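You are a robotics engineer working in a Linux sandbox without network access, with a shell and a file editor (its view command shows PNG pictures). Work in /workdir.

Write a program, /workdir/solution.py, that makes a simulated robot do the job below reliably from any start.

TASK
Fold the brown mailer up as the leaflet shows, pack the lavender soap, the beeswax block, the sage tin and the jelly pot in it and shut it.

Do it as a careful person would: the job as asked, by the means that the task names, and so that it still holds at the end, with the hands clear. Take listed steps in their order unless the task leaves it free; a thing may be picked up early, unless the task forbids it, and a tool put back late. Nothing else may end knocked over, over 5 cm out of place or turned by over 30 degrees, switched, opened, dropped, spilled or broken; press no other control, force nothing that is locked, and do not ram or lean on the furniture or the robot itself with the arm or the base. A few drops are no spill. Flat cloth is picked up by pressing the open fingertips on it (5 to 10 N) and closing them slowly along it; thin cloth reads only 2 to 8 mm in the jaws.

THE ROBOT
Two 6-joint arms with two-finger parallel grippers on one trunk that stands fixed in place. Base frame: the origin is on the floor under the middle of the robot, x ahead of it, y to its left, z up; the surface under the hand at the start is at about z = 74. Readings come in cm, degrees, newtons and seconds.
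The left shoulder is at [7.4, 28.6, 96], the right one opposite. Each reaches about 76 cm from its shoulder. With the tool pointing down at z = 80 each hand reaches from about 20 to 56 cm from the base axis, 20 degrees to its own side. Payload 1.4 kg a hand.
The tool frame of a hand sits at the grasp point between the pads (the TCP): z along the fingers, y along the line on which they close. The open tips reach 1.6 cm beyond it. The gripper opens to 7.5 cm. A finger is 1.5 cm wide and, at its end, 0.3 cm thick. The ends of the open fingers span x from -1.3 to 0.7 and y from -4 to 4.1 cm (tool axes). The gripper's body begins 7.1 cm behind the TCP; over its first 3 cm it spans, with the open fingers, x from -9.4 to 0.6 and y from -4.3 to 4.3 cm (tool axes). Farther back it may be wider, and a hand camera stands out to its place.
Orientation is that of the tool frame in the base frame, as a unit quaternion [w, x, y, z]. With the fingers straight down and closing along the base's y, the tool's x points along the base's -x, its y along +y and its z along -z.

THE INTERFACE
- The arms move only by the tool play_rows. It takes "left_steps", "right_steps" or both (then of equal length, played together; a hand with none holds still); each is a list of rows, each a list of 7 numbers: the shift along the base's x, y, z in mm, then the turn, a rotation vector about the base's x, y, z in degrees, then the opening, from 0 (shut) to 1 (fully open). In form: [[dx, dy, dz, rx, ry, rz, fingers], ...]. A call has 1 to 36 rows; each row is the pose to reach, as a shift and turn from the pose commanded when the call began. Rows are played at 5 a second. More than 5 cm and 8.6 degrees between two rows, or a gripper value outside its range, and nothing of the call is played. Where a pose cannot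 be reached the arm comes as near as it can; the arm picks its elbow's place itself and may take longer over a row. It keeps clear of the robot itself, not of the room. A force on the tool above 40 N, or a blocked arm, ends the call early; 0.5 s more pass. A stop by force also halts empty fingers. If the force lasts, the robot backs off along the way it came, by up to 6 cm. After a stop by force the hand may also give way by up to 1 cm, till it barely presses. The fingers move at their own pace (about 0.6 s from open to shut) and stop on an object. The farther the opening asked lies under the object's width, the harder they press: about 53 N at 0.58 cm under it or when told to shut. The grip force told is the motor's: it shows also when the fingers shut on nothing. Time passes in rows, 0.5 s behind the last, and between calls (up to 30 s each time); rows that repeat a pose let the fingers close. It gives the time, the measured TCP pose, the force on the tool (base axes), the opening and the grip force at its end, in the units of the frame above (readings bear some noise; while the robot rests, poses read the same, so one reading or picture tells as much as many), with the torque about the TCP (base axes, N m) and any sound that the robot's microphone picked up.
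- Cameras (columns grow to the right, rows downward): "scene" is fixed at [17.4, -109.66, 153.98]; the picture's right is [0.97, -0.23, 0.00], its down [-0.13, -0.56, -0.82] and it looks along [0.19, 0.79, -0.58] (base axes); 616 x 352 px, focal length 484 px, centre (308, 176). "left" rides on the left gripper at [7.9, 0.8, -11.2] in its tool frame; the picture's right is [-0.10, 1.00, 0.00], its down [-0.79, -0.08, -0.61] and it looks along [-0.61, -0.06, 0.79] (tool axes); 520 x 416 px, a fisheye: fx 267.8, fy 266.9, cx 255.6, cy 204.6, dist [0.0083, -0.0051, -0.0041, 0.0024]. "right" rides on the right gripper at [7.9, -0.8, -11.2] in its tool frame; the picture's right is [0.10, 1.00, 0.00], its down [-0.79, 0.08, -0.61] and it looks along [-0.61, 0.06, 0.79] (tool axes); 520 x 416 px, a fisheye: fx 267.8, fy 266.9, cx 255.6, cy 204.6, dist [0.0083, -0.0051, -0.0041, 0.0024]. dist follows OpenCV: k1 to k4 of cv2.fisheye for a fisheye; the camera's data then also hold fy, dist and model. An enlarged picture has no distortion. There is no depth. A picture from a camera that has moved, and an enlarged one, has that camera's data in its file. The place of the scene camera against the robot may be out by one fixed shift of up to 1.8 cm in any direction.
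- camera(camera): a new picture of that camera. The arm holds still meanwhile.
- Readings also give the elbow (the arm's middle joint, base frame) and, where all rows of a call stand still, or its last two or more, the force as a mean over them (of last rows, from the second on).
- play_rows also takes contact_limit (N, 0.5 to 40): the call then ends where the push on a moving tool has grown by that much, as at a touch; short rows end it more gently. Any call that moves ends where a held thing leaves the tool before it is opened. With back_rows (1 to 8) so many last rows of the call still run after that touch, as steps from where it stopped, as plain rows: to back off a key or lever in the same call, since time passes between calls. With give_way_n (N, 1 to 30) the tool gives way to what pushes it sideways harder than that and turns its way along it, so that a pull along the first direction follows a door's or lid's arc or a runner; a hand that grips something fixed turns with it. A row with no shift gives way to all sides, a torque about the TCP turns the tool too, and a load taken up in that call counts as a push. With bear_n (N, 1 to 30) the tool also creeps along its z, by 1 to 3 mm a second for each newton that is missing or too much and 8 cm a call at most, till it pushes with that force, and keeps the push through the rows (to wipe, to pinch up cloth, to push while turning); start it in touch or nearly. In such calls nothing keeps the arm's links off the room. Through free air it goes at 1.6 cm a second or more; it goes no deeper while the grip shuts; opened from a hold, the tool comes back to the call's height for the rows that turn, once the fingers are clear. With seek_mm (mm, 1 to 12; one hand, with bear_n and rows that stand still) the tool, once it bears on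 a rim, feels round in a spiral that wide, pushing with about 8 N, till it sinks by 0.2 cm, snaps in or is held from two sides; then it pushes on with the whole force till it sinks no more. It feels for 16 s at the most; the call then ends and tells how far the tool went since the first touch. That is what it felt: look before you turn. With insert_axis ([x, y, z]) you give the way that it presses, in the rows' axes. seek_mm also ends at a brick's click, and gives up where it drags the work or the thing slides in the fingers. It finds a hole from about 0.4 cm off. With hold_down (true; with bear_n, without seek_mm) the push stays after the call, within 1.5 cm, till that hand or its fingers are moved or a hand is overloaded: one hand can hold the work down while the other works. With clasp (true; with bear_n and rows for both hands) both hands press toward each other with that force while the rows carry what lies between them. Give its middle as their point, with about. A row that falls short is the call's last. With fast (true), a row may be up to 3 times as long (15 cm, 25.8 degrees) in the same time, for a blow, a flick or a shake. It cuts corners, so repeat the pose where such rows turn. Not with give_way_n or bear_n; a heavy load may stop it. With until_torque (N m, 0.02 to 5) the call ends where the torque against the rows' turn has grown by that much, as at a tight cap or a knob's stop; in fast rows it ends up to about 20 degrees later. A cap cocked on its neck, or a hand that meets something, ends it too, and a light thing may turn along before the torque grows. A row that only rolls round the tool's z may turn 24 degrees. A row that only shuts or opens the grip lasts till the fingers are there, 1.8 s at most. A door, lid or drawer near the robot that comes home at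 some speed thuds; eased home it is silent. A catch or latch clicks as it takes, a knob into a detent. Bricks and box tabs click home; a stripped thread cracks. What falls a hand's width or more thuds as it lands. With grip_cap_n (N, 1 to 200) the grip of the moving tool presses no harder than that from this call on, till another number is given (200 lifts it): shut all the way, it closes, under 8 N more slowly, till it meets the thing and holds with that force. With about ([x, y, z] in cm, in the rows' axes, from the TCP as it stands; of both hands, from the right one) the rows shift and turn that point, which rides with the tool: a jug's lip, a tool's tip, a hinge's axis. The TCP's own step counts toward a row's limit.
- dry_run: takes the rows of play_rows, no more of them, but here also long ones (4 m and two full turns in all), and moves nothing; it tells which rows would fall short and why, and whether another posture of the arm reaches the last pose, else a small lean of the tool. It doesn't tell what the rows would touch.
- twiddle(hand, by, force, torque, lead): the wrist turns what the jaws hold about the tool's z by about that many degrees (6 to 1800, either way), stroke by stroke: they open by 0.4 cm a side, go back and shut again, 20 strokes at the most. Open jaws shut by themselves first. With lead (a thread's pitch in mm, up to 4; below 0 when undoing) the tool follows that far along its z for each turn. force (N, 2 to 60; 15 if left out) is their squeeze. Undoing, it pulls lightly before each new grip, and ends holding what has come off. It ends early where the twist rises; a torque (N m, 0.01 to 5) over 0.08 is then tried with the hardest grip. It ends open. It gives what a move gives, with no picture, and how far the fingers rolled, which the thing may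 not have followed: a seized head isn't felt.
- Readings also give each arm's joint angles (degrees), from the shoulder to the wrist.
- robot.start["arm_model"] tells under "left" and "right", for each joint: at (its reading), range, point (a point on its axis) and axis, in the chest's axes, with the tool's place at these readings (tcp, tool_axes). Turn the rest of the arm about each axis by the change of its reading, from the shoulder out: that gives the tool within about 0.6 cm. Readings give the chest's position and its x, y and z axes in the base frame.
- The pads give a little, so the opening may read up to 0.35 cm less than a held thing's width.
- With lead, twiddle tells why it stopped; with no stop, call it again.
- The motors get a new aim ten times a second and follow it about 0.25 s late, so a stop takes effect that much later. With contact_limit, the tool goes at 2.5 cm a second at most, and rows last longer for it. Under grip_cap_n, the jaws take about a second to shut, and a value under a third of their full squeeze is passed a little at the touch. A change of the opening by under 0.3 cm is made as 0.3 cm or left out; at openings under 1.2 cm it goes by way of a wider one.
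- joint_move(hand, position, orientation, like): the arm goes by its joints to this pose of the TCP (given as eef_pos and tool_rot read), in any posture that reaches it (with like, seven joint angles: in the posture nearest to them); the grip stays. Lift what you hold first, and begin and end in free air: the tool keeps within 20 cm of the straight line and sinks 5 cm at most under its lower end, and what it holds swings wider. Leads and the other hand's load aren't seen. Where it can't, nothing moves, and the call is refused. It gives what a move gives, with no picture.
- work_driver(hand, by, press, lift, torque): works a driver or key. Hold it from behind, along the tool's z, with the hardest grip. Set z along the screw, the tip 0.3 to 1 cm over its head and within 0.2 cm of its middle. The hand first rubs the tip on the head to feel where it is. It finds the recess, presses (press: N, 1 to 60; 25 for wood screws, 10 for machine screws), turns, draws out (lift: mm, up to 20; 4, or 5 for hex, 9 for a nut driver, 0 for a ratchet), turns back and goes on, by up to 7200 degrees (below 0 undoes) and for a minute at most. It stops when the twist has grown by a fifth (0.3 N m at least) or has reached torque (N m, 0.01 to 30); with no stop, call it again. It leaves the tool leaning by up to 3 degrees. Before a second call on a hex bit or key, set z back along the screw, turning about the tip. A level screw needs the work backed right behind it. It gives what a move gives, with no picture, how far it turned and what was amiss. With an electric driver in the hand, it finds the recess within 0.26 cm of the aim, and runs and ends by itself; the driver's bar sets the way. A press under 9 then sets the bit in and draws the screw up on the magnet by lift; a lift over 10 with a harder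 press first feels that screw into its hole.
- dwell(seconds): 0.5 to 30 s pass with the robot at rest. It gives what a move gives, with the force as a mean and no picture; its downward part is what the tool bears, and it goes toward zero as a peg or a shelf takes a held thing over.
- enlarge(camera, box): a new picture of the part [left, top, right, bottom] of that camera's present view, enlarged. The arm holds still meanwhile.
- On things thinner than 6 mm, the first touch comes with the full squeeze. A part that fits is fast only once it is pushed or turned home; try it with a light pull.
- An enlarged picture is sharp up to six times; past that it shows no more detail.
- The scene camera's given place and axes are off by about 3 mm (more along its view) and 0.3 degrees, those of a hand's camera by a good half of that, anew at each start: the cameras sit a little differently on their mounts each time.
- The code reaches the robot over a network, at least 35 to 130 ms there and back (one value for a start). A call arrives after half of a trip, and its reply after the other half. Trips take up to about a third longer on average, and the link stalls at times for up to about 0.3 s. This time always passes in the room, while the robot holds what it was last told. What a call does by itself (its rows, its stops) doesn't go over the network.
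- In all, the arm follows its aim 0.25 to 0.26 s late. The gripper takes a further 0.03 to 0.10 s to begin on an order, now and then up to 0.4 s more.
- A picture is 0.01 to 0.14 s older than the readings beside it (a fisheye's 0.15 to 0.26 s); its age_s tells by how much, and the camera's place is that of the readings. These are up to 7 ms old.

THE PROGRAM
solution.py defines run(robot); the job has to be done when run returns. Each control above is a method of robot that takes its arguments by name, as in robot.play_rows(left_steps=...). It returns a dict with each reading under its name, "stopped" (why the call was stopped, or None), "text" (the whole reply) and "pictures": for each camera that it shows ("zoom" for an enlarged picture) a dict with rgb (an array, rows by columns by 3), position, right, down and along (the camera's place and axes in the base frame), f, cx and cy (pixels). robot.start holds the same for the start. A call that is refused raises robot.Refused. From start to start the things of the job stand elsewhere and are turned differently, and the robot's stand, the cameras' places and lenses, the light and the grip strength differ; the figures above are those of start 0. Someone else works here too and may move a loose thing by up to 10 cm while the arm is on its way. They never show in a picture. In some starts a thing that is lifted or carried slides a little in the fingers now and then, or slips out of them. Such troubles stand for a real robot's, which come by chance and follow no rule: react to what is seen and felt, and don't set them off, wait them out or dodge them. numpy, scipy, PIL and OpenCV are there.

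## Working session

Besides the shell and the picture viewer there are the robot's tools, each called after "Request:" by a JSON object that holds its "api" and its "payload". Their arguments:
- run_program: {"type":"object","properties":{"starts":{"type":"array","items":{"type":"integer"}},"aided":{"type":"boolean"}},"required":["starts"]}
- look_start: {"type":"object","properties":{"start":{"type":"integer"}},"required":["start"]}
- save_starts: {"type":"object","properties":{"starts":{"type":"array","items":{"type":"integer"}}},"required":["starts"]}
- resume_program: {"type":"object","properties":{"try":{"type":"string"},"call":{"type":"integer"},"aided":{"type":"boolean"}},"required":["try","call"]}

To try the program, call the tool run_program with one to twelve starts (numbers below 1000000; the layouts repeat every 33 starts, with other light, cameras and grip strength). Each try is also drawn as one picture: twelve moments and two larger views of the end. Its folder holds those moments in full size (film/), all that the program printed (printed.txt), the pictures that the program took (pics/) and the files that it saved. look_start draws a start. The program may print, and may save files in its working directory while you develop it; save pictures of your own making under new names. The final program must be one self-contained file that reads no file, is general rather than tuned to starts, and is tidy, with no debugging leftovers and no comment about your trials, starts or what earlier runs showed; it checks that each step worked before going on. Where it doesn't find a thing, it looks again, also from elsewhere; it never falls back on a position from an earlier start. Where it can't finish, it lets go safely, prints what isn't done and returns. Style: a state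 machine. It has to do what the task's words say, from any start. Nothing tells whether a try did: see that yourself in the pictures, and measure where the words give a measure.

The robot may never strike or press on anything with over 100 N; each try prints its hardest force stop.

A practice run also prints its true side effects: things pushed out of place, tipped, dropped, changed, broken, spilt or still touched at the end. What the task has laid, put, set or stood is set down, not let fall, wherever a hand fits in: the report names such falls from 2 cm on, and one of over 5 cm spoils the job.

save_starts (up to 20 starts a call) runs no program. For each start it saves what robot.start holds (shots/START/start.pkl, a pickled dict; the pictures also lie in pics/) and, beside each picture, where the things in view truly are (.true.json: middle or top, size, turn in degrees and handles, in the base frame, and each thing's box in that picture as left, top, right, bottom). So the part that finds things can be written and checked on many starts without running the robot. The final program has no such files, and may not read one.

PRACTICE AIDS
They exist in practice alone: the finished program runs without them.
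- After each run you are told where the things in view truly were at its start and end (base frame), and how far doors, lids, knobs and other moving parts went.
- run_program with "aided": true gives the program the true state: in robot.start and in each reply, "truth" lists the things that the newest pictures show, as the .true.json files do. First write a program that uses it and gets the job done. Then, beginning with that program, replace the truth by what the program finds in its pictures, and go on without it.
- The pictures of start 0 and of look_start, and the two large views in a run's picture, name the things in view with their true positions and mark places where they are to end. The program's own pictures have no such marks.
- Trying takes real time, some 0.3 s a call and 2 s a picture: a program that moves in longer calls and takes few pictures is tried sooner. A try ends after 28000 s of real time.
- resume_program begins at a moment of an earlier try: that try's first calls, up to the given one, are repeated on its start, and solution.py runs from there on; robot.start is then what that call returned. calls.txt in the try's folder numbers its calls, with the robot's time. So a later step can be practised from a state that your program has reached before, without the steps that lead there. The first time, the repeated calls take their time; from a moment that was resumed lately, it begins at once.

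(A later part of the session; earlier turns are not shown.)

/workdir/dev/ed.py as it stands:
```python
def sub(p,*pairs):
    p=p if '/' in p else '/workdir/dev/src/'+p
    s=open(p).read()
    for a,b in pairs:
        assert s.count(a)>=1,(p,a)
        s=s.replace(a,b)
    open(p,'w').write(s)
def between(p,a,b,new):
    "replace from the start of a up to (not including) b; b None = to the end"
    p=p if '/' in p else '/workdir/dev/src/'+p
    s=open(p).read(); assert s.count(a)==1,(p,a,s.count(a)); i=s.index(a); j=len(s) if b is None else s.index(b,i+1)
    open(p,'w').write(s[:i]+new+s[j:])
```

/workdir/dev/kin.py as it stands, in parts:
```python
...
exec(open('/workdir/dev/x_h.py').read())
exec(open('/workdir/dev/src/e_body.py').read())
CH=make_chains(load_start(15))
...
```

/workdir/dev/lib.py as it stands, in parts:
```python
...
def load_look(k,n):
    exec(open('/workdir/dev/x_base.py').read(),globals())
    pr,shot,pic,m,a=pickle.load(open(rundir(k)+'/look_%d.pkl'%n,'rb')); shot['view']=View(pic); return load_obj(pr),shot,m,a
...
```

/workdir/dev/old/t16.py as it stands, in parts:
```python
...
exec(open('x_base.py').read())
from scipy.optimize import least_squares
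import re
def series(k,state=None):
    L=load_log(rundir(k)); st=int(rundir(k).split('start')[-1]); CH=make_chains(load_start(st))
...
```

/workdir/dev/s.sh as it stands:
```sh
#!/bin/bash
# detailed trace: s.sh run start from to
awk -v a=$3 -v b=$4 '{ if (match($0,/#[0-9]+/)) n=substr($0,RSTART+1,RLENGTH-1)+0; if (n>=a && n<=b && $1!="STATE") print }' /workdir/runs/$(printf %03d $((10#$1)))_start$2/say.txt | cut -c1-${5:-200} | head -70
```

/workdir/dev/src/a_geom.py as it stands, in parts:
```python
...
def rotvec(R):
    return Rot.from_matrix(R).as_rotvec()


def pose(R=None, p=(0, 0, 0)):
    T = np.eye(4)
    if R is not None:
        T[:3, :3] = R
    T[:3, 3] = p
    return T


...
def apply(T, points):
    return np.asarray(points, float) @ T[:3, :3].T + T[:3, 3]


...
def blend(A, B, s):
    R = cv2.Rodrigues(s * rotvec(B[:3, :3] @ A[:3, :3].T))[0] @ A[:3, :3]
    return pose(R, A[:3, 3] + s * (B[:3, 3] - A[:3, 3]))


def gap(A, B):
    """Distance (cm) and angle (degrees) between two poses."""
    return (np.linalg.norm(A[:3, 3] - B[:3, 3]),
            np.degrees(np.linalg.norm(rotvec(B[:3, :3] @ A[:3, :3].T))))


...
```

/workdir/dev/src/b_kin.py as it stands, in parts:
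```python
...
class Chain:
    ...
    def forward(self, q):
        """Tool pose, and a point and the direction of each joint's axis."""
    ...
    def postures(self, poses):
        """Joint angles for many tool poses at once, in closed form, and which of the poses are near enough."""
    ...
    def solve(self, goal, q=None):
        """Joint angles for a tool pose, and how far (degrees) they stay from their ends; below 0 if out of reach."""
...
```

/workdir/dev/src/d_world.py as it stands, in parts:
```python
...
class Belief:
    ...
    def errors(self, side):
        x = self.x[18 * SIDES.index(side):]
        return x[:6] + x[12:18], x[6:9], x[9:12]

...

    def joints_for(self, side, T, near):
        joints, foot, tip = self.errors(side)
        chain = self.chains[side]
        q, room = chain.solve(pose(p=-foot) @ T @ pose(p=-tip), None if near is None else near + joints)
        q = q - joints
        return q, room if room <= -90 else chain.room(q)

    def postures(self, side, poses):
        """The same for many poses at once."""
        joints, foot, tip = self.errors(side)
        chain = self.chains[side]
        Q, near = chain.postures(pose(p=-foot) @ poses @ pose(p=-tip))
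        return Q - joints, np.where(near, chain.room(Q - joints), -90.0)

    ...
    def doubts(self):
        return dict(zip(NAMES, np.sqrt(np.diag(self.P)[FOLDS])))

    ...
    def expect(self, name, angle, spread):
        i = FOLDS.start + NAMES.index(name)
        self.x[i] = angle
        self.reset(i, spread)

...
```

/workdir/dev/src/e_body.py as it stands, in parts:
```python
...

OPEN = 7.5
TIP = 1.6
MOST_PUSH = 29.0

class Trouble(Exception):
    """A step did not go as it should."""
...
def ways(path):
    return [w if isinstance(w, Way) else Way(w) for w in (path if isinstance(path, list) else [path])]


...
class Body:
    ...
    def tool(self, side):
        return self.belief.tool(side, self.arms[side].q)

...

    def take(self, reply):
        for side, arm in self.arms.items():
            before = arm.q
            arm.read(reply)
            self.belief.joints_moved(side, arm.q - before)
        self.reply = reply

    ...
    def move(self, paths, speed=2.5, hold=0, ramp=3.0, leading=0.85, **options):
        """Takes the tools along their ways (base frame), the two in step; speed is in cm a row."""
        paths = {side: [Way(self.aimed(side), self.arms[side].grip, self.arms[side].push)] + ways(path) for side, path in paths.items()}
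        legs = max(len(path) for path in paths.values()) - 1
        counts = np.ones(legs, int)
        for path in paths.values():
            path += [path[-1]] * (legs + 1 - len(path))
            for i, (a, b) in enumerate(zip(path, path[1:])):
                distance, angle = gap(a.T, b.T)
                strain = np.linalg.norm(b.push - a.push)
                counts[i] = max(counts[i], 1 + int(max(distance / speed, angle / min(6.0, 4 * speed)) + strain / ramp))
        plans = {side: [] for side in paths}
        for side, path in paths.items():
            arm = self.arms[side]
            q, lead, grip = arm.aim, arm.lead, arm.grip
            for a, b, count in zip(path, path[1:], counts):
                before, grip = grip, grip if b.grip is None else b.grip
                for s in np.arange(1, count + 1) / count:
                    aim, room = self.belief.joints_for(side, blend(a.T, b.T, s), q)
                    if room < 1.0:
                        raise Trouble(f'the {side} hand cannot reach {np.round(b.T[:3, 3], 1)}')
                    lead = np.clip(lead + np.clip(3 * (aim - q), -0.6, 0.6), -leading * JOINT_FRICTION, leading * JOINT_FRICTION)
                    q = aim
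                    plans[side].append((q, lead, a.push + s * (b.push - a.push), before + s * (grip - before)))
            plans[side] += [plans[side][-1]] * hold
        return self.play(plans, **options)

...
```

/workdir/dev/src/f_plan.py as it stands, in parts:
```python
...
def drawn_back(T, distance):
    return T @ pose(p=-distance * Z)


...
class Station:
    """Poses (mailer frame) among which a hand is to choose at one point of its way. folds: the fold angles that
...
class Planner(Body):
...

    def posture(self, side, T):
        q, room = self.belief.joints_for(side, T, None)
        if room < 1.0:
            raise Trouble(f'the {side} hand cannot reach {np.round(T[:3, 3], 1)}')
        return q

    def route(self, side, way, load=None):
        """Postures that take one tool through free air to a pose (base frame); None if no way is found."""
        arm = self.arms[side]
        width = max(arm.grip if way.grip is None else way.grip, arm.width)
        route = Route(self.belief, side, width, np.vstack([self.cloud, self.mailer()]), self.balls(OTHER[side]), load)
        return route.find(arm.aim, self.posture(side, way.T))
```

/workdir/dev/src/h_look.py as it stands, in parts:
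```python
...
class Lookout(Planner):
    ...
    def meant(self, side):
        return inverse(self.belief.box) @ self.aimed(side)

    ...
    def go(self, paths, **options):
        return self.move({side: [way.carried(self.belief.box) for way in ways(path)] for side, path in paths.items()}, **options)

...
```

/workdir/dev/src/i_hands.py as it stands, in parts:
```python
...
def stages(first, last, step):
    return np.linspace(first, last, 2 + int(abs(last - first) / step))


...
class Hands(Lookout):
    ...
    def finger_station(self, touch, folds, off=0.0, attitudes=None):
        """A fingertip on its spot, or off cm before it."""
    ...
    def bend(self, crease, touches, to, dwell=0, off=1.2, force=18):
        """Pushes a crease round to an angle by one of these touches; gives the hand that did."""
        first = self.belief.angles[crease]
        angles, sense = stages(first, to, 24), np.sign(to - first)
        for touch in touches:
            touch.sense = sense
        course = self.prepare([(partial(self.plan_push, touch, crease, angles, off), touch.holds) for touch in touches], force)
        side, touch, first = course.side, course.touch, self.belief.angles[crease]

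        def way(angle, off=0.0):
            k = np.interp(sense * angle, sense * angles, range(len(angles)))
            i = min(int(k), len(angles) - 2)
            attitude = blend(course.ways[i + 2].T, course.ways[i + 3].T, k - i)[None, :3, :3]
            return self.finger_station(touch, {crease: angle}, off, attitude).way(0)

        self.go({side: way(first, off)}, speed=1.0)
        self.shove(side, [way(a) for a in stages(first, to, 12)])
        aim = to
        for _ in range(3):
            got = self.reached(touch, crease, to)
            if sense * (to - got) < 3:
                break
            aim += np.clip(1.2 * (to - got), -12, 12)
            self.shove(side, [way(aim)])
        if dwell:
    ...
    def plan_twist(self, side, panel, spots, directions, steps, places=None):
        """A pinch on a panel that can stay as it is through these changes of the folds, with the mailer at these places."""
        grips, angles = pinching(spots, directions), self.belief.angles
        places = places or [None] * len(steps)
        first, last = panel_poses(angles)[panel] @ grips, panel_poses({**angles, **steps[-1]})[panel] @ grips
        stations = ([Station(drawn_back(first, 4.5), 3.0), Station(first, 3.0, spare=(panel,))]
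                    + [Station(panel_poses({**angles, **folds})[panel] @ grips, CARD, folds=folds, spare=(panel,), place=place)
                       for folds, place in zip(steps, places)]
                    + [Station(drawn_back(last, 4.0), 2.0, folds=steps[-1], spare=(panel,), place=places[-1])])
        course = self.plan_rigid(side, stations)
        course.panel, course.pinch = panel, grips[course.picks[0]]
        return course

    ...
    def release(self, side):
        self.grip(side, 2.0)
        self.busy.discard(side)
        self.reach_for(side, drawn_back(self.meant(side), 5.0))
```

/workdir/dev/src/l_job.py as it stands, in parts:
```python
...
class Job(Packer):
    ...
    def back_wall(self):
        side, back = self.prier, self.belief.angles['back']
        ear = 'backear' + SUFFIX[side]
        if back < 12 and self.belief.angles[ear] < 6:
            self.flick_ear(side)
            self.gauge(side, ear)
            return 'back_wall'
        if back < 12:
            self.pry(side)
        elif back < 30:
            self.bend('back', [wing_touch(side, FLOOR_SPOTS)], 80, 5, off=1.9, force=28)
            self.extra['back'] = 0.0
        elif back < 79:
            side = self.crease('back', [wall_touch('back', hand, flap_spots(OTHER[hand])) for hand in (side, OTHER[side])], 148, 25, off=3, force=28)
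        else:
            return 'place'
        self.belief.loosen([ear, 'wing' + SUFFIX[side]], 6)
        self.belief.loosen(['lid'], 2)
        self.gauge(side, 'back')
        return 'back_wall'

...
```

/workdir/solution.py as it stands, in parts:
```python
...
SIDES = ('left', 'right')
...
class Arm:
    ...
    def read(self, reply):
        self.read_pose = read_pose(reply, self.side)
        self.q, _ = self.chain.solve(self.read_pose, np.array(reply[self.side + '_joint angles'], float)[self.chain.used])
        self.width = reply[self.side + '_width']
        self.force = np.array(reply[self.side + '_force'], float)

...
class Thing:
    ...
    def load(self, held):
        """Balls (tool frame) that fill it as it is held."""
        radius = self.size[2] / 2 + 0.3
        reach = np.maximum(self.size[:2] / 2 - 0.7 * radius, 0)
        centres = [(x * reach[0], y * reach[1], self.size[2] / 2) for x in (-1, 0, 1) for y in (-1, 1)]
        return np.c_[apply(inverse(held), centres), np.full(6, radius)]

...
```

```bash
cd /workdir/dev && cat src/b_kin.py; sed -n 1,94p src/a_geom.py | grep -n "^def \|^[A-Z]" ; cat x_t.py | head -80
```

```text
# ---------------------------------------------------------------- arms

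class Chain:
    """Kinematics of one arm, from the model that the robot tells."""

    def __init__(self, model, chest):
        used = [i for i, a in enumerate(model['axis']) if np.linalg.norm(a) > 0.5]
        self.used = used
        self.at = np.array(model['at'], float)[used]
        self.range = np.array(model['range'], float)[used]
        self.points = apply(chest, np.array(model['point'], float)[used])
        self.axes = np.array([unit(model['axis'][i]) for i in used]) @ chest[:3, :3].T
        self.tool = chest @ pose(Rot.from_matrix(np.array(model['tool_axes']).T).as_matrix(), model['tcp'])
        shoulder, elbow, wrist = self.points[1:4]
        straight = self.at[2] - angle_about(self.axes[2], elbow - shoulder, wrist - elbow)
        self.range[2, 0] = max(self.range[2, 0], straight + 6)

    def forward(self, q):
        """Tool pose, and a point and the direction of each joint's axis."""
        T, points, axes = np.eye(4), [], []
        for point, axis, angle in zip(self.points, self.axes, q - self.at):
            points.append(apply(T, point))
            axes.append(T[:3, :3] @ axis)
            T = T @ about(point, axis, angle)
        return T @ self.tool, np.array(points), np.array(axes)

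    def forward_many(self, Q):
        """The same for many postures at once."""
        R, p, points, axes = np.tile(np.eye(3), (len(Q), 1, 1)), np.zeros((len(Q), 3)), [], []
        for point, axis, angles in zip(self.points, self.axes, np.radians(Q - self.at).T):
            points.append(R @ point + p)
            axes.append(R @ axis)
            R = R @ Rot.from_rotvec(angles[:, None] * axis).as_matrix()
            p = points[-1] - R @ point
        return R @ self.tool[:3, :3], R @ self.tool[:3, 3] + p, np.stack(points, 1), np.stack(axes, 1)

    def jacobian(self, q):
        T, points, axes = self.forward(q)
        return T, np.vstack([np.cross(axes, T[:3, 3] - points).T, axes.T])

    def room(self, Q):
        """How far (degrees) the joints stay from their ends."""
        return np.minimum(Q - self.range[:, 0], self.range[:, 1] - Q).min(axis=-1)

    def postures(self, poses):
        """Joint angles for many tool poses at once, in closed form, and which of the poses are near enough."""
        foot, shoulder, elbow, wrist = self.points[:4]
        swing, pitch, _, _, nod, roll = self.axes
        centre = self.points[5] + roll * ((self.points[4] - self.points[5]) @ roll)
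        motion = Rot.from_matrix(poses[:, :3, :3] @ self.tool[:3, :3].T)
        goal = poses[:, :3, 3] + motion.apply(centre - self.tool[:3, 3])
        swung = angle_about(swing, centre - foot, goal - foot)
        goal, motion = foot + turns(swing, -swung).apply(goal - foot), turns(swing, -swung) * motion
        pitched = angle_about(pitch, roll, motion.apply(roll))
        reach = goal - turns(pitch, pitched).apply(centre - wrist) - shoulder
        motion = turns(pitch, -pitched) * motion
        upper, fore = elbow - shoulder, wrist - elbow
        cosine = ((reach ** 2).sum(axis=1) - upper @ upper - fore @ fore) / (2 * np.linalg.norm(upper) * np.linalg.norm(fore))
        bend = angle_about(pitch, upper, fore)
        bent = np.sign(bend) * np.degrees(np.arccos(np.clip(cosine, -1, 1))) - bend
        raised = angle_about(pitch, upper + turns(pitch, bent).apply(fore), reach)
        nodded = angle_about(nod, roll, motion.apply(roll))
        rolled = angle_about(roll, nod, (turns(nod, -nodded) * motion).apply(nod))
        Q = self.at + np.c_[swung, np.c_[raised, bent, pitched - raised - bent] * np.sign(self.axes[1:4] @ pitch), nodded, rolled]
        middle = self.range.mean(axis=1)
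        return middle + wrap(Q - middle), np.abs(cosine) < 0.998

    def solve(self, goal, q=None):
        """Joint angles for a tool pose, and how far (degrees) they stay from their ends; below 0 if out of reach."""
        q = self.postures(goal[None])[0][0] if q is None else np.array(q, float)
        for _ in range(40):
            T, J = self.jacobian(q)
            miss = np.r_[goal[:3, 3] - T[:3, 3], 20 * rotvec(goal[:3, :3] @ T[:3, :3].T)]
            if np.linalg.norm(miss) < 0.02:
                return q, self.room(q)
            J[3:] *= 20
            step = np.degrees(np.linalg.solve(J.T @ J + 2.0 * np.eye(6), J.T @ miss))
            q = q + step * min(1.0, 25 / np.abs(step).max())
            q[5] = wrap(q[5])
        return q, -90.0


def make_chains(start):
    chest = pose(np.array(start['chest axes'], float).T, start['chest position'])
    return {side: Chain(start['arm_model'][side], chest) for side in ('left', 'right')}
12:TABLE = 74.0
13:CARD = 0.28
14:X, Y, Z = np.eye(3)
19:def unit(v):
24:def turn(axis, degrees):
28:def turns(axis, degrees):
32:def angle_about(axis, a, b):
37:def rotvec(R):
41:def pose(R=None, p=(0, 0, 0)):
49:def inverse(T):
53:def apply(T, points):
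57:def about(point, axis, degrees):
62:def twist(x):
67:def untwist(T):
71:def blend(A, B, s):
76:def gap(A, B):
82:def flat_pose(x, y, yaw, z=TABLE):
86:def yaw_of(T):
90:def heading(degrees):
94:def shifted(T, shift):
import inspect, time
def describe(T):
    z = T[:3, 2]; return '(%d %d c%d)' % (np.degrees(np.arctan2(z[0], -z[2])), np.degrees(np.arctan2(z[1], -z[2])), yaw_of(T))
SEEN = {}
def changes(b):
    m, a = truth_of(b.robot.last); out = []
    if m:
        p = (*m['centre'][:2], m['yaw'] + 90, m['tilt'])
        if np.abs(np.subtract(p, SEEN.get('box', (0,) * 4)) * (1, 1, .2, .2)).max() > .25: SEEN['box'] = p; out.append('BOX %.1f %.1f %d t%d' % p)
    for k, v in a.items():
        if abs(v - SEEN.get(k, 0)) > 1.9: SEEN[k] = v; out.append('%s %d' % (k, round(v)))
    for t in b.robot.last.get('truth', []):
        if not t['name'].startswith('brown') and 'centre' in t:
            p = (*t['centre'], t.get('tilt', 0))
            if np.abs(np.subtract(p, SEEN.get(t['name'], (0,) * 4)) * (1, 1, 1, .1)).max() > .3:
                SEEN[t['name']] = p; out.append('%s %s t%d' % (t['name'].split()[1].upper(), apply(inverse(b.belief.box), t['centre']), p[3]))
    snd = [l[:90] for l in b.robot.last['text'].split('\n') if re.search('sound|heard|reach|would|click', l)]
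    return ' '.join(out + snd + ([str(b.robot.last['stopped'])[:90]] if b.robot.last['stopped'] else []))
def caller():
    return '<'.join('%s' % f.function for f in inspect.stack(0)[2:7] if f.function not in ('go', 'shove', 'move', 'w', 'bring', 'prepare', 'approach', '<lambda>', 'watch', 'dev_shove'))[:22]
def traced(cls, name, after):
    f = getattr(cls, name)
    def w(self, *a, **k):
        t = time.process_time(); r = f(self, *a, **k); after(self, r, time.process_time() - t, *a); return r
    setattr(cls, name, w)
def _move(b, r, t, paths):
    Bi = inverse(b.belief.box); s = ''
    for h in paths:
        if h == getattr(b, 'holder', None) and len(paths) > 1: continue
        p = apply(Bi @ b.tool(h), TIP * Z); s += ' %s%s lag%s F%s w%.1f' % (h[0], p, apply(Bi @ b.aimed(h), TIP * Z) - p, np.round(b.arms[h].force).astype(int), b.arms[h].width)
    say('#%d' % b.robot.n, caller() + re.sub(r' +', ' ', s).replace('[ ', '[').replace(' ]', ']'), '|', changes(b))
def _follow(b, r, t, side, *a):
    c = changes(b)
    if c or not r: say('#%d' % b.robot.n, 'TRAVEL', side, r, c)
def _plan(b, c, t, side, *a):
  if not re.search('plan_setting|overlook|prying', '<'.join(f.function for f in inspect.stack(0)[2:7])): say('   plan', caller(), side[0], '%.1f' % c.cost, '%.0fs' % t, describe(c.ways[0].T), describe(c.ways[-1].T), apply(c.ways[0].T, TIP * Z))
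def _route(b, r, t, side, *a):
    if r is None or t > 8: say('   route', side, r is not None, '%.0fs' % t)
traced(Body, 'move', _move); traced(Body, 'follow', _follow); traced(Planner, 'plan_rigid', _plan); traced(Planner, 'plan_supple', _plan); traced(Planner, 'route', _route)
def sync(b, spread=1.5):
    m, a = truth_of(b.robot.last)
    for k, v in a.items(): b.belief.expect(k, v, spread if abs(v) > 1 else .2)
def truth_box(b):
    m, a = truth_of(b.robot.last)
    if m:
        b.belief.box = flat_pose(m['centre'][0], m['centre'][1], m['yaw'] + 90)
        for i, s in ((36, .15), (37, .15), (41, .008)): b.belief.reset(i, s)
    sync(b)
def truth_things(b):
    for t in b.robot.last.get('truth', []):
        for g in b.things:
            if g.name == t['name']: g.pose = flat_pose(*t['centre'][:2], t['yaw'], t['centre'][2] - g.size[2] / 2)
_shove = Hands.shove
def dev_shove(self, side, path, speed=1.0):
    slow = globals().get('SLOW')
    if not slow: return _shove(self, side, path, speed)
    for way in path:
        _shove(self, side, [way], speed)
        if 'h' in slow: self.robot.camera(camera=side)
        if 'o' in slow: self.robot.camera(camera=OTHER[side])
        if 'LAST' in globals() and self.robot.n > int(LAST): raise Stop()
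Hands.shove = dev_shove
```

```bash
cd /workdir/dev && ./s.sh 78 9 122 190 190
```

```text
   #122 look r 0.77 [38.7  7.9] 6.2 back 20~1(21)
#123 let_go<hold l[2.6 3.5 2.9] lag[-0. -0.1 0.3] F[0 1 -2] w0.0 | 
   #125 look l 0.94 [38.5  7.8] 6.1 
#126 touch_down<hold l[0.6 3.5 1.1] lag[-0.1 -0.2 -0.1] F[0 0 0] w0.0 | 
#129 touch_down<hold l[0.2 3.4 0.5] lag[0.2 -0.2 -0.3] F[-1 -1 7] w0.0 | 
#130 bear_down<hold l[-0.2 3.6 0.1] lag[0.4 -0.1 0.2] F[1 2 22] w0.0 | 
   #135 look r 0.64 [38.6  7.8] 5.8 
#136 bend<back_wall r[16.5 -10.7 0.7] lag[0.8 0.2 1.2] F[5 1 -2] w0.0 | 
#137 bend r[6.8 -10.2 9.5] lag[1.5 -0.2 0.8] F[4 0 -1] w0.0 | back 15
#139 bend r[15.4 -10.1 6.1] lag[0.2 -0.4 -0.3] F[-5 0 0] w0.0 | 
#140 reach_for<bend r[16. -17.8 6.4] lag[-0.4 0.1 -0.] F[-5 0 1] w0.0 | backearL 1
   #141 look r 0.28 [38.6  7.8] 5.8 back 47~7(15) backearR 11~6(12) wingR 1~6(-0)
   #141 look r 0.72 [38.4  7.3] 5.9 back 13~2(15) backearR 11~6(12) wingR 1~2(-0)
   #143 look r 0.65 [38.5  7.5] 6.2 back 14~1(15) backearR 11~6(12)
#122 back_wall bend:back | back 15
   plan plan_push<choose<bend r 0.6 0s (20 57 c177) (-10 62 c-171) [ 16.6 -17.7   1.4]
   #146 look r 0.65 [38.5  7.7] 6.0 backearR 11~6(12)
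#147 bend<back_wall r[17. -10.9 1.3] lag[-0.2 0.5 -0.5] F[-2 -1 1] w0.0 | back 18
#148 bend r[7. -10.2 9.4] lag[1.3 -0.2 0.7] F[5 1 -1] w0.0 | back 15
#150 bend r[15.6 -10.2 6.] lag[-0. -0.2 -0.3] F[-6 0 1] w0.0 | 
#151 reach_for<bend r[16.1 -17. 6.2] lag[-0.4 0.2 0.1] F[-3 0 0] w0.0 | 
   #152 look r 0.26 [38.5  7.7] 6.0 back 47~7(15) backearR 11~6(12) wingR 1~6(0)
   #152 look r 0.69 [38.6  7.3] 6.0 back 14~2(15) backearR 11~6(12) wingR 1~6(0)
   #154 look r 0.66 [38.5  7.8] 6.6 back 14~1(15) backearR 11~6(12) wingR 1~1(0)
#143 back_wall bend:back | 
   plan plan_push<choose<bend r 0.6 0s (20 57 c177) (-10 62 c-171) [ 16.6 -17.7   1.4]
   #159 look r 0.71 [38.6  7.8] 6.6 backearR 11~6(12)
#160 bend<back_wall r[16.8 -11.1 0.9] lag[0. 0.6 -0.] F[-5 -2 2] w0.0 | 
#161 bend r[8.2 -10.9 8.7] lag[0.1 0.5 1.4] F[7 -1 -2] w0.0 | wingR 14 back 77
#163 bend r[16.2 -10.4 5.2] lag[-0.1 -0.1 -0.3] F[-7 -1 1] w0.0 | wingR 4 back 42
#164 reach_for<bend r[16.5 -15.1 5.2] lag[-0.3 -0.1 0.1] F[-4 -1 1] w0.0 | back 38
   #165 look r 0.84 [38.7  7.6] 6.7 back 37~1(38) backearR 11~6(12) wingR 4~1(3)
   #167 look r 0.71 [38.6  7.8] 6.8 back 37~1(38) backearR 11~6(12)
#154 back_wall bend:back | back 38
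   plan plan_push<choose<bend r 0.5 0s (20 62 c176) (-10 57 c-169) [ 16.5 -17.7   4.1]
   plan plan_hold<choose<bend l 0.6 1s (5 -29 c-143) (5 -29 c-143) [-0.3 13.8  0.6]
#168 let_go<hold l[-0.2 3.8 3.] lag[-0. 0. 0.2] F[1 -1 -1] w0.0 | 
   #170 look l 0.75 [38.6  8. ] 6.8 backearR 12~1(12)
#171 touch_down<hold l[-0.5 13.7 1.1] lag[0.2 0.1 0.2] F[0 0 1] w0.0 | 
#174 touch_down<hold l[-0.2 13.8 0.7] lag[-0.1 -0.1 -0.4] F[-1 -1 2] w0.0 | 
#175 bear_down<hold l[-0.4 14.2 0.3] lag[0.1 -0.3 0.3] F[0 -2 23] w0.0 | 
   #180 look r 0.73 [38.6  8. ] 6.5 
#181 bend<crease r[16.8 -9. 3.7] lag[-0.3 0.7 -0.2] F[-5 -3 2] w0.0 | 
#182 bend r[-0.9 -9.2 4.2] lag[-0.9 1.3 1.3] F[5 -3 3] w0.0 | BOX 37.5 8.0 2 t0 backearR 0 backearL -1
#184 bend r[10.8 -8.3 9.8] lag[-0.4 0.1 -0.1] F[-4 -1 1] w0.0 | backearR 5 back 73
#185 reach_for<bend r[10.2 -16.6 9.8] lag[0.2 0.1 0.4] F[2 0 0] w0.0 | 
   #186 look r 0.42 [38.4  8. ] 5.3 back 74~1(?) backearR 12~6(5) wingR 4~6(3)
   #189 look r 0.55 [38.3  8.1] 4.3 back 75~1(?) backearR 12~6(5) wingR 8~1(3)
#167 back_wall bend:back | BOX 37.5 8.0 2 back 73 beR 5(b12)
   plan plan_push<choose<bend r 0.3 0s (0 62 c175) (-20 57 c-177) [ 12.3 -17.6   9.2]
#189 back_wall bend:back !! #192 Tro the right hand cannot reach [51.3 -0.8 83.3] @ move<go<bend<crease | beR 5(b12)
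```

```bash
cd /workdir/dev && ./s.sh 78 17 157 202 170 | head -48; grep -n "def resume" -A14 x_base.py; grep -n "def save_state" -A8 x_base.py
```

```text
   #157 look l 0.94 [42.6 -4.9] 0.7 back 84~1(83) backearL 26~6(?) wingL 2~6(0)
   #157 look r 0.88 [42.6 -4.7] 0.4 backearL 26~6(?) wingL -0~1(0)
   #163 look l 0.73 [42.5 -4.7] 0.5 backearL 26~6(-3)
#164 twist<seize<haul l[6.9 10. 9.2] lag[0.1 -0. -0.3] F[0 0 2] w3.1 | 
#166 grip<seize<haul l[7.1 9.9 8.8] lag[-0.2 -0. 0.1] F[0 1 2] w0.2 | 
#167 haul<place l[7.6 14.6 9.] lag[0. -0. -0.2] F[-3 -1 1] w0.2 | BOX 42.8 -0.5 1 t1
#168 grip<release<haul l[7. 9.9 9.] lag[0. -0. -0.2] F[-2 0 2] w2.0 | 
#169 reach_for<release<haul l[7.6 14.4 11.3] lag[-0.2 -0.1 -0.1] F[-6 -1 0] w2.0 | 
   #170 look l 0.6 [42.6  0. ] 0.8 back 92~1(83) backearL 26~6(-3) wingL -0~5(-1)
#171 TRAVEL left True BOX 46.1 -0.7 -12 t0
   #172 look l 0.19 [42.6  0. ] 0.8 back 92~35(82) backearL 26~6(-3) wingL -0~5(-1)
   #172 look l 0.94 [46.6  0.1] -11.2 back 83~1(82) backearL 26~6(-3) wingL -0~3(-1)
   #174 look l 0.85 [46.6 -0. ] -11.2 back 84~1(82) backearL 26~6(-3) wingL -0~2(-1)
#157 place haul | BOX 46.1 -0.7 -12 beL -3(b26)
   plan plan_twist<plan_haul<< l inf 0s (-6 -20 c-88) (-6 -20 c-88) [ 8.  13.4 16.4]
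   plan plan_twist<plan_haul<< r 0.0 0s (-6 55 c-99) (-6 55 c-99) [  7.6 -14.6  13.4]
   #180 look r 0.85 [46.5  0. ] -11.7 backearL 30~2(?)
#181 twist<seize<haul r[7. -11. 11.1] lag[0.2 0. -0.3] F[0 -1 1] w3.0 | 
#183 grip<seize<haul r[7.3 -10.9 10.7] lag[-0.1 -0.1 0.] F[2 -1 3] w0.2 | wingR 1
#184 haul<place r[6.3 -10. 10.9] lag[-0.4 0.1 -0.2] F[-3 0 1] w0.2 | BOX 44.0 -0.5 -5 t1 wingR -4
#187 grip<release<haul r[7. -10.8 10.8] lag[0.3 -0.1 -0.] F[-2 1 1] w2.0 | BOX 43.4 -0.1 -5 t0 wingR -1 lid 0
#188 reach_for<release<haul r[7.6 -14.9 13.7] lag[0. -0.1 -0.1] F[-4 1 -1] w2.0 | 
   #189 look r 0.85 [43.5  0.3] -5.0 back 82~1(82) wingR -1~1(-1)
   #191 look r 0.76 [43.4  0.4] -5.1 back 82~1(82)
#174 place haul | BOX 43.4 -0.1 -5 beL -3(b30)
   plan plan_twist<plan_haul<< l 1.5 0s (-8 -48 c-81) (-8 -48 c-81) [ 7.8 13.5 11.6]
   plan plan_twist<plan_haul<< r 0.0 0s (-10 62 c-103) (-10 62 c-103) [  7.8 -13.9  11. ]
   #194 look r 0.78 [43.5  0.5] -5.5 
#195 twist<seize<haul r[7.2 -9.9 9.2] lag[0.1 0. -0.2] F[0 0 1] w3.1 | 
#196 grip<seize<haul r[7.5 -9.9 9.1] lag[-0.1 0. -0.1] F[1 -1 1] w0.2 | 
#197 haul<place r[8.1 -9.7 9.3] lag[-0.1 0.1 -0.1] F[-4 1 0] w0.2 | BOX 43.7 -0.3 -3 t0 wingR -4
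#198 grip<release<haul r[7.5 -9.9 9.1] lag[-0. 0.1 0.1] F[-2 1 1] w2.0 | wingR -1
#199 reach_for<release<haul r[8.1 -14.2 11.7] lag[-0.2 -0.1 -0.3] F[-3 1 1] w2.0 | 
   #200 look r 0.76 [43.5 -0. ] -2.9 back 83~1(83) wingR -2~1(-1)
   #202 look r 0.78 [43.5  0.2] -3.0 back 83~0(83)
#191 place haul | beL -3(b30)
END #202 cpu 34 real 568
56:def resume(robot, cls=None):
57-    import base64, zlib
58-    d, n, last = pickle.loads(zlib.decompress(base64.b64decode(STATE)))
59-    b = object.__new__(cls or Body); b.__dict__.update({k: load_obj(v) for k, v in d.items()}); b.robot = Log(robot); b.robot.n = n; b.robot.last = last; b.reply = last; b.overview = [None]
60-    for a in b.arms.values(): a.adrift = getattr(a, 'adrift', True)
61-    return b
62-def say(*a):
63-    with open('say.txt', 'a') as f: print(*a, file=f)
64-
65-def brief(*a):
66-    say(*a)
67-    with open('brief.txt', 'a') as f: print(*a, file=f)
68-_digest = Body.digest
69-def dev_digest(self, shot):
70-    prior = self.belief; share = _digest(self, shot)
52:def save_state(b, tag):
53-    d = {k: dump_obj(v) for k, v in b.__dict__.items() if k not in ('robot', 'reply', 'overview', 'survey')}
54-    pickle.dump((d, b.robot.n, {k: v for k, v in b.robot.last.items() if k != 'pictures'}), open('state_%s.pkl' % tag, 'wb'))
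55-    say('STATE', tag, 'at call', b.robot.n)
56-def resume(robot, cls=None):
57-    import base64, zlib
58-    d, n, last = pickle.loads(zlib.decompress(base64.b64decode(STATE)))
59-    b = object.__new__(cls or Body); b.__dict__.update({k: load_obj(v) for k, v in d.items()}); b.robot = Log(robot); b.robot.n = n; b.robot.last = last; b.reply = last; b.overview = [None]
60-    for a in b.arms.values(): a.adrift = getattr(a, 'adrift', True)
```

```bash
cd /workdir/dev && cat > build.py <<'EOF'
import sys,glob
def text(extra=()):
    return ''.join(open(f).read() for f in sorted(glob.glob('/workdir/dev/src/*.py')))+''.join('\n\n'+open(f).read() for f in extra)
if __name__=='__main__':
    import base64,zlib,pickle
    args=[a for a in sys.argv[1:] if ':' not in a and '=' not in a]; t=text(['/workdir/dev/x_base.py']+['/workdir/dev/'+a for a in args] if args else [])
    states=[]
    for a in sys.argv[1:]:
        if ':' in a:
            k,tag,*opts=a.split(':'); f=glob.glob('/workdir/runs/%s/state_%s.pkl'%(k,tag))[0]
            print(f, 'call', pickle.load(open(f,'rb'))[1])
            states.append((base64.b64encode(zlib.compress(open(f,'rb').read())),dict(o.split('=') for o in opts)))
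        elif '=' in a: t+='\n%s=%r\n'%tuple(a.split('='))
    if states: t+='\nSTATE=%r\n'%states
    compile(t,'solution.py','exec')
    open('/workdir/solution.py','w').write(t)
EOF
python3 - <<'EOF'
from ed import *
sub('/workdir/dev/x_base.py',("    d, n, last = pickle.loads(zlib.decompress(base64.b64decode(STATE)))\n",
"""    (d, n, last), opts = min(((pickle.loads(zlib.decompress(base64.b64decode(s))), o) for s, o in STATE), key=lambda x: sum(np.abs(np.subtract(x[0][2][h + '_joint angles'], robot.start[h + '_joint angles'])).sum() for h in SIDES) if 'left_joint angles' in robot.start else abs(x[0][2]['time'] - robot.start.get('time', 0)))
    globals().update(opts)
"""))
EOF
sed -n 1,51p x_base.py | cut -c1-220; grep -n "^122\b\|^ *122\b\|^ *131\b" /workdir/runs/078_start9/calls.txt | cut -c1-200
```

```text
import json, pickle
class Log:
    """dev wrapper: records every call"""
    def __init__(s, robot):
        s.r = robot; s.start = robot.start; s.Refused = robot.Refused; s.log = []; s.last = robot.start
        s.f = open('log.pkl', 'wb'); s.n = 0; s.add('start', {}, robot.start)
    def add(s, name, kw, r):
        pickle.dump(dict(n=s.n, name=name, kw=kw, r={k: v for k, v in r.items() if k != 'pictures'}), s.f); s.f.flush()
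    def __getattr__(s, name):
        def call(**kw):
            r = getattr(s.r, name)(**kw); s.n += 1; s.add(name, kw, r); s.last = r
            return r
        return call

np.set_printoptions(precision=1, suppress=True, linewidth=200)
TN = {'front wall': 'front', 'back wall': 'back', 'lid': 'lid', 'tuck flap': 'tuck'}
for _s, _n in (('L', 'left'), ('R', 'right')):
    TN.update({_n + ' outer wall': 'outer' + _s, _n + ' wall top': 'top' + _s, _n + ' inner wall': 'inner' + _s, _n + ' front ear': 'frontear' + _s, _n + ' back ear': 'backear' + _s, _n + ' lid wing': 'wing' + _s})
def truth_of(r):
    T = {t['name']: t for t in r.get('truth', [])}
    return T.get('brown mailer'), {TN[n[13:]]: t['now'] for n, t in T.items() if n[13:] in TN}
def tell(b, tag, *sides):
    m, a = truth_of(b.robot.last)
    s = ' '.join('%s %s>%s F%s w%.1f' % (h[0], apply(inverse(b.belief.box) @ b.tool(h), [0, 0, TIP]), apply(inverse(b.belief.box) @ b.aimed(h), [0, 0, TIP]), np.round(b.arms[h].force), b.arms[h].width) for h in sides)
    snd = [l for l in b.robot.last['text'].split('\n') if 'sound' in l or 'heard' in l]
    say('#%d' % b.robot.n, tag, s, '|', m and '%s %d %d' % (m['centre'], m['yaw'] + 90, m['tilt']), {k: round(v, 1) if abs(v) < 10 else round(v) for k, v in a.items() if abs(v) > 2}, b.robot.last['stopped'] or '', *snd)
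def zoom(b, point=None, size=45):
    c = b.scene
    p = (b.belief.box[:3, 3] + [0, 0, 4] if point is None else apply(b.belief.box, point)) - c['position']; z = p @ c['along']
    u = c['cx'] + c['f'] * (p @ c['right']) / z; v = c['cy'] + c['f'] * (p @ c['down']) / z; w = max(52, c['f'] * size / z / 2)
    return b.robot.enlarge(camera='scene', box=[int(max(0, u - w)), int(max(0, v - w * .57)), int(min(616, u + w)), int(min(352, v + w * .57))])
def dev_start(robot):
    b = Body(Log(robot)); b.scene = {k: v for k, v in robot.start['pictures']['scene'].items() if k != 'rgb'}; m, _ = truth_of(robot.start)
    b.belief.box = flat_pose(m['centre'][0], m['centre'][1], m['yaw'] + 90)
    for i, s in ((36, .5), (37, .5), (41, .01)): b.belief.reset(i, s)
    return b
def dump_obj(o):
    if isinstance(o, Thing): return ('THING', o.name, {k: v for k, v in o.__dict__.items() if k not in ('tint', 'edges', 'tinted', 'shell')})
    if isinstance(o, View): return ('OBJ', 'View', {k: v for k, v in o.__dict__.items() if k in ('height', 'width', 'f', 'centre', 'dist', 'read_pose')})
    if isinstance(o, (Belief, Chain, Arm)): return ('OBJ', type(o).__name__, {k: dump_obj(v) for k, v in o.__dict__.items()})
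    if isinstance(o, dict): return {k: dump_obj(v) for k, v in o.items()}
    if isinstance(o, list): return [dump_obj(v) for v in o]
    return o
def load_obj(o):
    if isinstance(o, tuple) and len(o) == 3 and isinstance(o[0], str) and o[0] == 'THING':
        r = [t for t in make_things() if t.name == o[1]][0]; r.__dict__.update(o[2]); return r
    if isinstance(o, tuple) and len(o) == 3 and isinstance(o[0], str) and o[0] == 'OBJ':
        r = object.__new__(globals()[o[1]]); r.__dict__.update({k: load_obj(v) for k, v in o[2].items()}); return r
    if isinstance(o, dict): return {k: load_obj(v) for k, v in o.items()}
    if isinstance(o, list): return [load_obj(v) for v in o]
    return o
122:122 236.1 s camera
131:131 256.9 s play_rows
```

```bash
cd /workdir/dev && python3 - <<'EOF'
from ed import *
between('/workdir/dev/x_base.py',"    (d, n, last), opts = min(","    globals().update(opts)","""    def unlike(x):
        d, n, last = x[0]; s = robot.start
        if 'left_joint angles' in s: return sum(np.linalg.norm(d['arms'][h][2]['read_pose'][:3, 3] - s[h + '_eef_pos']) for h in SIDES)
        return sum(np.linalg.norm((d['arms'][h][2]['read_pose'] @ d['mounts'][h])[:3, 3] - p['position']) for h, p in s['pictures'].items() if h in SIDES)
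    (d, n, last), opts = min(((pickle.loads(zlib.decompress(base64.b64decode(s))), o) for s, o in STATE), key=unlike)
""")
sub('b_kin.py',("""        return q, -90.0

""","""        return q, -90.0

    def nearest(self, goal, q, ends):
        \"\"\"Joint angles within these ends that bring the fingertips to those of a pose which is out of reach.\"\"\"
        def miss(q):
            T = self.forward(q)[0]
            return np.r_[apply(T, TIP * Z) - apply(goal, TIP * Z), 2 * rotvec(T[:3, :3] @ goal[:3, :3].T)]
        return least_squares(miss, np.clip(q, *(ends + (0.1, -0.1)).T), bounds=ends.T, max_nfev=25).x

"""))
sub('a_geom.py',("CARD = 0.28\n","CARD = 0.28\nOPEN = 7.5\nTIP = 1.6\n"))
sub('e_body.py',("OPEN = 7.5\nTIP = 1.6\n",""),
("""                    aim, room = self.belief.joints_for(side, blend(a.T, b.T, s), q)
                    if room < 1.0:
                        raise Trouble(f'the {side} hand cannot reach {np.round(b.T[:3, 3], 1)}')
""","""                    aim = self.posture(side, blend(a.T, b.T, s), q)
"""),
("""    def take(self, reply):""","""    def posture(self, side, T, near=None):
        q = self.belief.joints_for(side, T, near)
        if np.greater(gap(self.belief.tool(side, q), T), (0.6, 12)).any():
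            raise Trouble(f'the {side} hand cannot reach {np.round(T[:3, 3], 1)}')
        return q

    def take(self, reply):"""))
between('f_plan.py',"    def posture(self, side, T):","    def route(self","")
between('d_world.py',"    def joints_for(","    def postures(","""    def joints_for(self, side, T, near):
        \"\"\"The joint readings at which the tool is at a pose, or as nearly as it can be.\"\"\"
        joints, foot, tip = self.errors(side)
        chain, goal = self.chains[side], pose(p=-foot) @ T @ pose(p=-tip)
        q, room = chain.solve(goal, None if near is None else near + joints)
        if room <= -90 or chain.room(q - joints) < 2.5:
            q = chain.nearest(goal, q if near is None else near + joints, chain.range + joints[:, None] + (2.5, -2.5))
        return q - joints

""")
sub('d_world.py',('"""The same for many poses at once."""\n        joints','"""Joint readings for many poses at once, and how far (degrees) they stay from their ends."""\n        joints'))
sub('i_hands.py',("""        self.go({side: way(first, off)}, speed=1.0)
""","""        self.go({side: self.finger_station(touch, {crease: first}, off, course.ways[1].T[None, :3, :3]).way(0)}, speed=1.0)
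"""),
("drawn_back(self.meant(side), 5.0))","drawn_back(self.meant(side), 7.5))"),
("Station(drawn_back(first, 4.5), 3.0)","Station(drawn_back(first, 5.5), 3.0)"))
sub('l_job.py',("""148, 25, off=3, force=28)
""","""148, 25, off=3, force=28)
            self.belief.expect(ear, 0, 7)
"""))
EOF
sed -n 1,12p src/a_geom.py; grep -n "joints_for" src/*.py *.py | grep -v "^old" | cut -c1-120 | head
```

```text
import contextlib
import itertools
import re
from functools import partial

import numpy as np
import cv2
from scipy.spatial import cKDTree
from scipy.spatial.distance import cdist
from scipy.spatial.transform import Rotation as Rot

TABLE = 74.0
src/d_world.py:50:    def joints_for(self, side, T, near):
src/e_body.py:76:        q = self.belief.joints_for(side, T, near)
```

```bash
cd /workdir/dev && python3 - <<'EOF'
from ed import *
sub('a_geom.py',("from scipy.spatial import cKDTree\n","from scipy.optimize import least_squares\nfrom scipy.spatial import cKDTree\n"))
sub('i_hands.py',("""        first = self.belief.angles[crease]
        angles, sense = stages(first, to, 24), np.sign(to - first)
""","""        sense = np.sign(to - self.belief.angles[crease])

        def start():
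            return self.belief.angles[crease] - sense * min(1.5 * self.belief.doubts[crease], 10)

        angles = stages(start(), to, 24)
"""),("course.side, course.touch, self.belief.angles[crease]","course.side, course.touch, start()"))
EOF
python3 build.py x_t.py x_r.py STOP=side_walls 078_start9:122:SLOW=o:LAST=146 078_start6:131 078_start17:191
```

```text
/workdir/runs/078_start9/state_122.pkl call 122
/workdir/runs/078_start6/state_131.pkl call 131
/workdir/runs/078_start17/state_191.pkl call 191
```

Request:
{"api": "resume_program", "payload": {"try": "078_start9", "call": 122, "aided": true}}

```text
start 9: the program ran to its end; ended at 268 s after 26 calls; force stops 0; side effects: gift box is still touched; picture: runs/079_start9/film.png
truly, at the start (base frame, cm): brown mailer middle [38.7, 7.8, 74.1], turned -84.0 degrees; lavender soap middle [48.4, -24.3, 75.2], turned 118.0 degrees; brown mailer inside top [39.1, 7.9, 74.3], turned -84.0 degrees; beeswax block middle [63.6, 29.1, 75.0], turned 8.0 degrees; sage tin middle [36.7, 48.5, 75.2], turned 31.0 degrees; jelly pot middle [55.3, -7.4, 75.9], turned -92.0 degrees; brown mailer left front ear middle [28.3, 19.0, 74.1], turned to -0.0 degrees (shut 90.0, open 0.0); brown mailer left inner wall middle [36.6, 27.6, 74.1], turned to 0.0 degrees (shut 90.0, open 0.0); brown mailer left wall top middle [37.0, 24.2, 74.1], turned to 0.0 degrees (shut 90.0, open 0.0); brown mailer left outer wall middle [37.3, 20.8, 74.1], turned to 0.0 degrees (shut 90.0, open 0.0); brown mailer left back ear middle [46.5, 21.0, 74.1], turned to 0.0 degrees (shut 90.0, open 0.0); brown mailer front wall middle [29.5, 6.8, 74.1], turned to 0.0 degrees (shut 90.0, open 0.0); brown mailer back wall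 middle [48.0, 8.8, 74.1], turned to -0.0 degrees (shut 90.0, open 0.0); brown mailer left lid wing middle [56.0, 20.8, 74.1], turned to 0.0 degrees (shut 90.0, open 0.0); brown mailer right front ear middle [30.9, -5.3, 74.1], turned to -0.0 degrees (shut 90.0, open 0.0); brown mailer lid middle [57.1, 9.8, 74.1], turned to -0.0 degrees (shut 90.0, open 0.0)
truly, at the end (base frame, cm): brown mailer middle [38.6, 8.0, 74.1], turned -84.0 degrees; lavender soap middle [51.4, -30.8, 75.2], turned 117.0 degrees; brown mailer inside top [39.0, 8.0, 74.3], turned -84.0 degrees; beeswax block middle [63.6, 29.1, 75.0], turned 8.0 degrees; sage tin middle [36.7, 48.5, 75.2], turned 31.0 degrees; jelly pot middle [42.0, -33.1, 75.9], turned -68.0 degrees; brown mailer right back ear middle [48.7, -3.2, 75.5], turned to 11.6 degrees (shut 90.0, open 0.0); brown mailer back wall middle [47.8, 8.9, 75.0], turned to 15.0 degrees (shut 90.0, open 0.0); brown mailer front wall middle [29.4, 7.0, 74.2], turned to 0.0 degrees (shut 90.0, open 0.0); brown mailer left outer wall middle [37.3, 20.9, 74.2], turned to 0.8 degrees (shut 90.0, open 0.0); brown mailer right lid wing middle [57.8, -1.2, 77.2], turned to -0.8 degrees (shut 90.0, open 0.0); brown mailer left back ear middle [46.4, 21.1, 75.0], turned to 1.4 degrees (shut 90.0, open 0.0); brown mailer right outer wall middle [39.9, -5.0, 74.2], turned to 0.0 degrees (shut 90.0, open 0.0); brown mailer left front ear middle [28.3, 19.2, 74.2], turned to 1.4 degrees (shut 90.0, open 0.0); brown mailer left wall top middle [37.0, 24.4, 74.2], turned to 0.1 degrees (shut 90.0, open 0.0); brown mailer right wall top middle [40.3, -8.4, 74.2], turned to -0.0 degrees (shut 90.0, open 0.0)
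truly, parts that move: brown mailer left front ear turns from 90 (shut) to 0 (open) degrees: -0 at the start, -0 to 1.4 on the way, 1.4 at the end; brown mailer left inner wall turns from 90 (shut) to 0 (open) degrees: 0 at the start, 0 to 0 on the way, -0 at the end; brown mailer left wall top turns from 90 (shut) to 0 (open) degrees: 0 at the start, 0 to 0.1 on the way, 0.1 at the end; brown mailer left outer wall turns from 90 (shut) to 0 (open) degrees: 0 at the start, 0 to 3.4 on the way, 0.8 at the end; brown mailer left back ear turns from 90 (shut) to 0 (open) degrees: 0 at the start, 0 to 3.3 on the way, 1.4 at the end; brown mailer front wall turns from 90 (shut) to 0 (open) degrees: 0 at the start, 0 to 0 on the way, 0 at the end; brown mailer back wall turns from 90 (shut) to 0 (open) degrees: -0 at the start, -0 to 46.2 on the way, 15 at the end; brown mailer left lid wing turns from 90 (shut) to 0 (open) degrees: 0 at the start, 0 to 2.9 on the way, 1.5 at the end
```

Request:
{"api": "resume_program", "payload": {"try": "078_start17", "call": 191, "aided": true}}

```text
start 17: the program ran to its end; ended at 847 s after 174 calls; force stops 0; side effects: gift box is still touched; picture: runs/080_start17/film.png
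truly, at the start (base frame, cm): brown mailer middle [43.4, -4.5, 74.1], turned -92.0 degrees; lavender soap middle [63.2, -26.3, 75.2], turned 121.0 degrees; brown mailer inside top [43.8, -4.5, 74.3], turned -92.0 degrees; beeswax block middle [51.2, 26.7, 75.0], turned 124.0 degrees; sage tin middle [33.2, 26.6, 75.2], turned -26.0 degrees; jelly pot middle [35.7, -35.0, 75.9], turned 10.0 degrees; brown mailer right front ear middle [33.8, -16.4, 74.1], turned to -0.0 degrees (shut 90.0, open 0.0); brown mailer right outer wall middle [42.9, -17.5, 74.1], turned to 0.0 degrees (shut 90.0, open 0.0); brown mailer right wall top middle [42.8, -21.0, 74.1], turned to 0.0 degrees (shut 90.0, open 0.0); brown mailer right inner wall middle [42.7, -24.4, 74.1], turned to 0.0 degrees (shut 90.0, open 0.0); brown mailer left front ear middle [34.7, 8.0, 74.1], turned to -0.0 degrees (shut 90.0, open 0.0); brown mailer front wall middle [34.1, -4.2, 74.1], turned to 0.0 degrees (shut 90.0, open 0.0); brown mailer left wall top middle [44.0, 12.0, 74.1], turned to 0.0 degrees (shut 90.0, open 0.0); brown mailer left outer wall middle [43.9, 8.5, 74.1], turned to 0.0 degrees (shut 90.0, open 0.0); brown mailer right back ear middle [52.1, -17.1, 74.1], turned to 0.0 degrees (shut 90.0, open 0.0); brown mailer left inner wall middle [44.1, 15.4, 74.1], turned to 0.0 degrees (shut 90.0, open 0.0)
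truly, at the end (base frame, cm): brown mailer middle [42.1, 0.6, 74.1], turned -84.0 degrees; lavender soap middle [63.2, -26.3, 75.2], turned 121.0 degrees; brown mailer inside top [42.5, 0.7, 74.3], turned -84.0 degrees; beeswax block middle [43.5, 32.7, 75.0], turned -173.0 degrees; sage tin middle [33.2, 26.6, 75.2], turned -26.0 degrees; jelly pot middle [35.7, -35.0, 75.9], turned 10.0 degrees; brown mailer left front ear middle [37.1, 9.6, 77.6], turned to 89.7 degrees (shut 90.0, open 0.0); brown mailer left back ear middle [45.9, 10.2, 78.0], turned to 98.1 degrees (shut 90.0, open 0.0); brown mailer front wall middle [35.4, -0.1, 77.2], turned to 79.5 degrees (shut 90.0, open 0.0); brown mailer back wall middle [49.5, 1.5, 77.1], turned to 66.7 degrees (shut 90.0, open 0.0); brown mailer left outer wall middle [40.7, 13.5, 74.1], turned to 0.0 degrees (shut 90.0, open 0.0); brown mailer right front ear middle [39.2, -8.9, 77.6], turned to 96.6 degrees (shut 90.0, open 0.0); brown mailer right back ear middle [48.0, -8.4, 78.0], turned to 87.1 degrees (shut 90.0, open 0.0); brown mailer left wall top middle [40.3, 17.0, 74.2], turned to 0.3 degrees (shut 90.0, open 0.0); brown mailer right lid wing middle [54.4, -9.1, 85.5], turned to -1.2 degrees (shut 90.0, open 0.0); brown mailer lid middle [53.0, 1.9, 85.5], turned to 0.3 degrees (shut 90.0, open 0.0)
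truly, parts that move: brown mailer right front ear turns from 90 (shut) to 0 (open) degrees: -0 at the start, -27.5 to 161.7 on the way, 96.6 at the end; brown mailer right outer wall turns from 90 (shut) to 0 (open) degrees: 0 at the start, 0 to 3.1 on the way, -0 at the end; brown mailer right wall top turns from 90 (shut) to 0 (open) degrees: 0 at the start, 0 to 1.5 on the way, 0.8 at the end; brown mailer right inner wall turns from 90 (shut) to 0 (open) degrees: 0 at the start, 0 to 0.1 on the way, 0.1 at the end; brown mailer left front ear turns from 90 (shut) to 0 (open) degrees: -0 at the start, -27.5 to 149.8 on the way, 89.7 at the end; brown mailer front wall turns from 90 (shut) to 0 (open) degrees: 0 at the start, 0 to 147.7 on the way, 79.5 at the end; brown mailer left wall top turns from 90 (shut) to 0 (open) degrees: 0 at the start, 0 to 5.2 on the way, 0.3 at the end; brown mailer left outer wall turns from 90 (shut) to 0 (open) degrees: 0 at the start, -11.2 to 1.7 on the way, 0 at the end
front_wall: the mailer is not where it was
```

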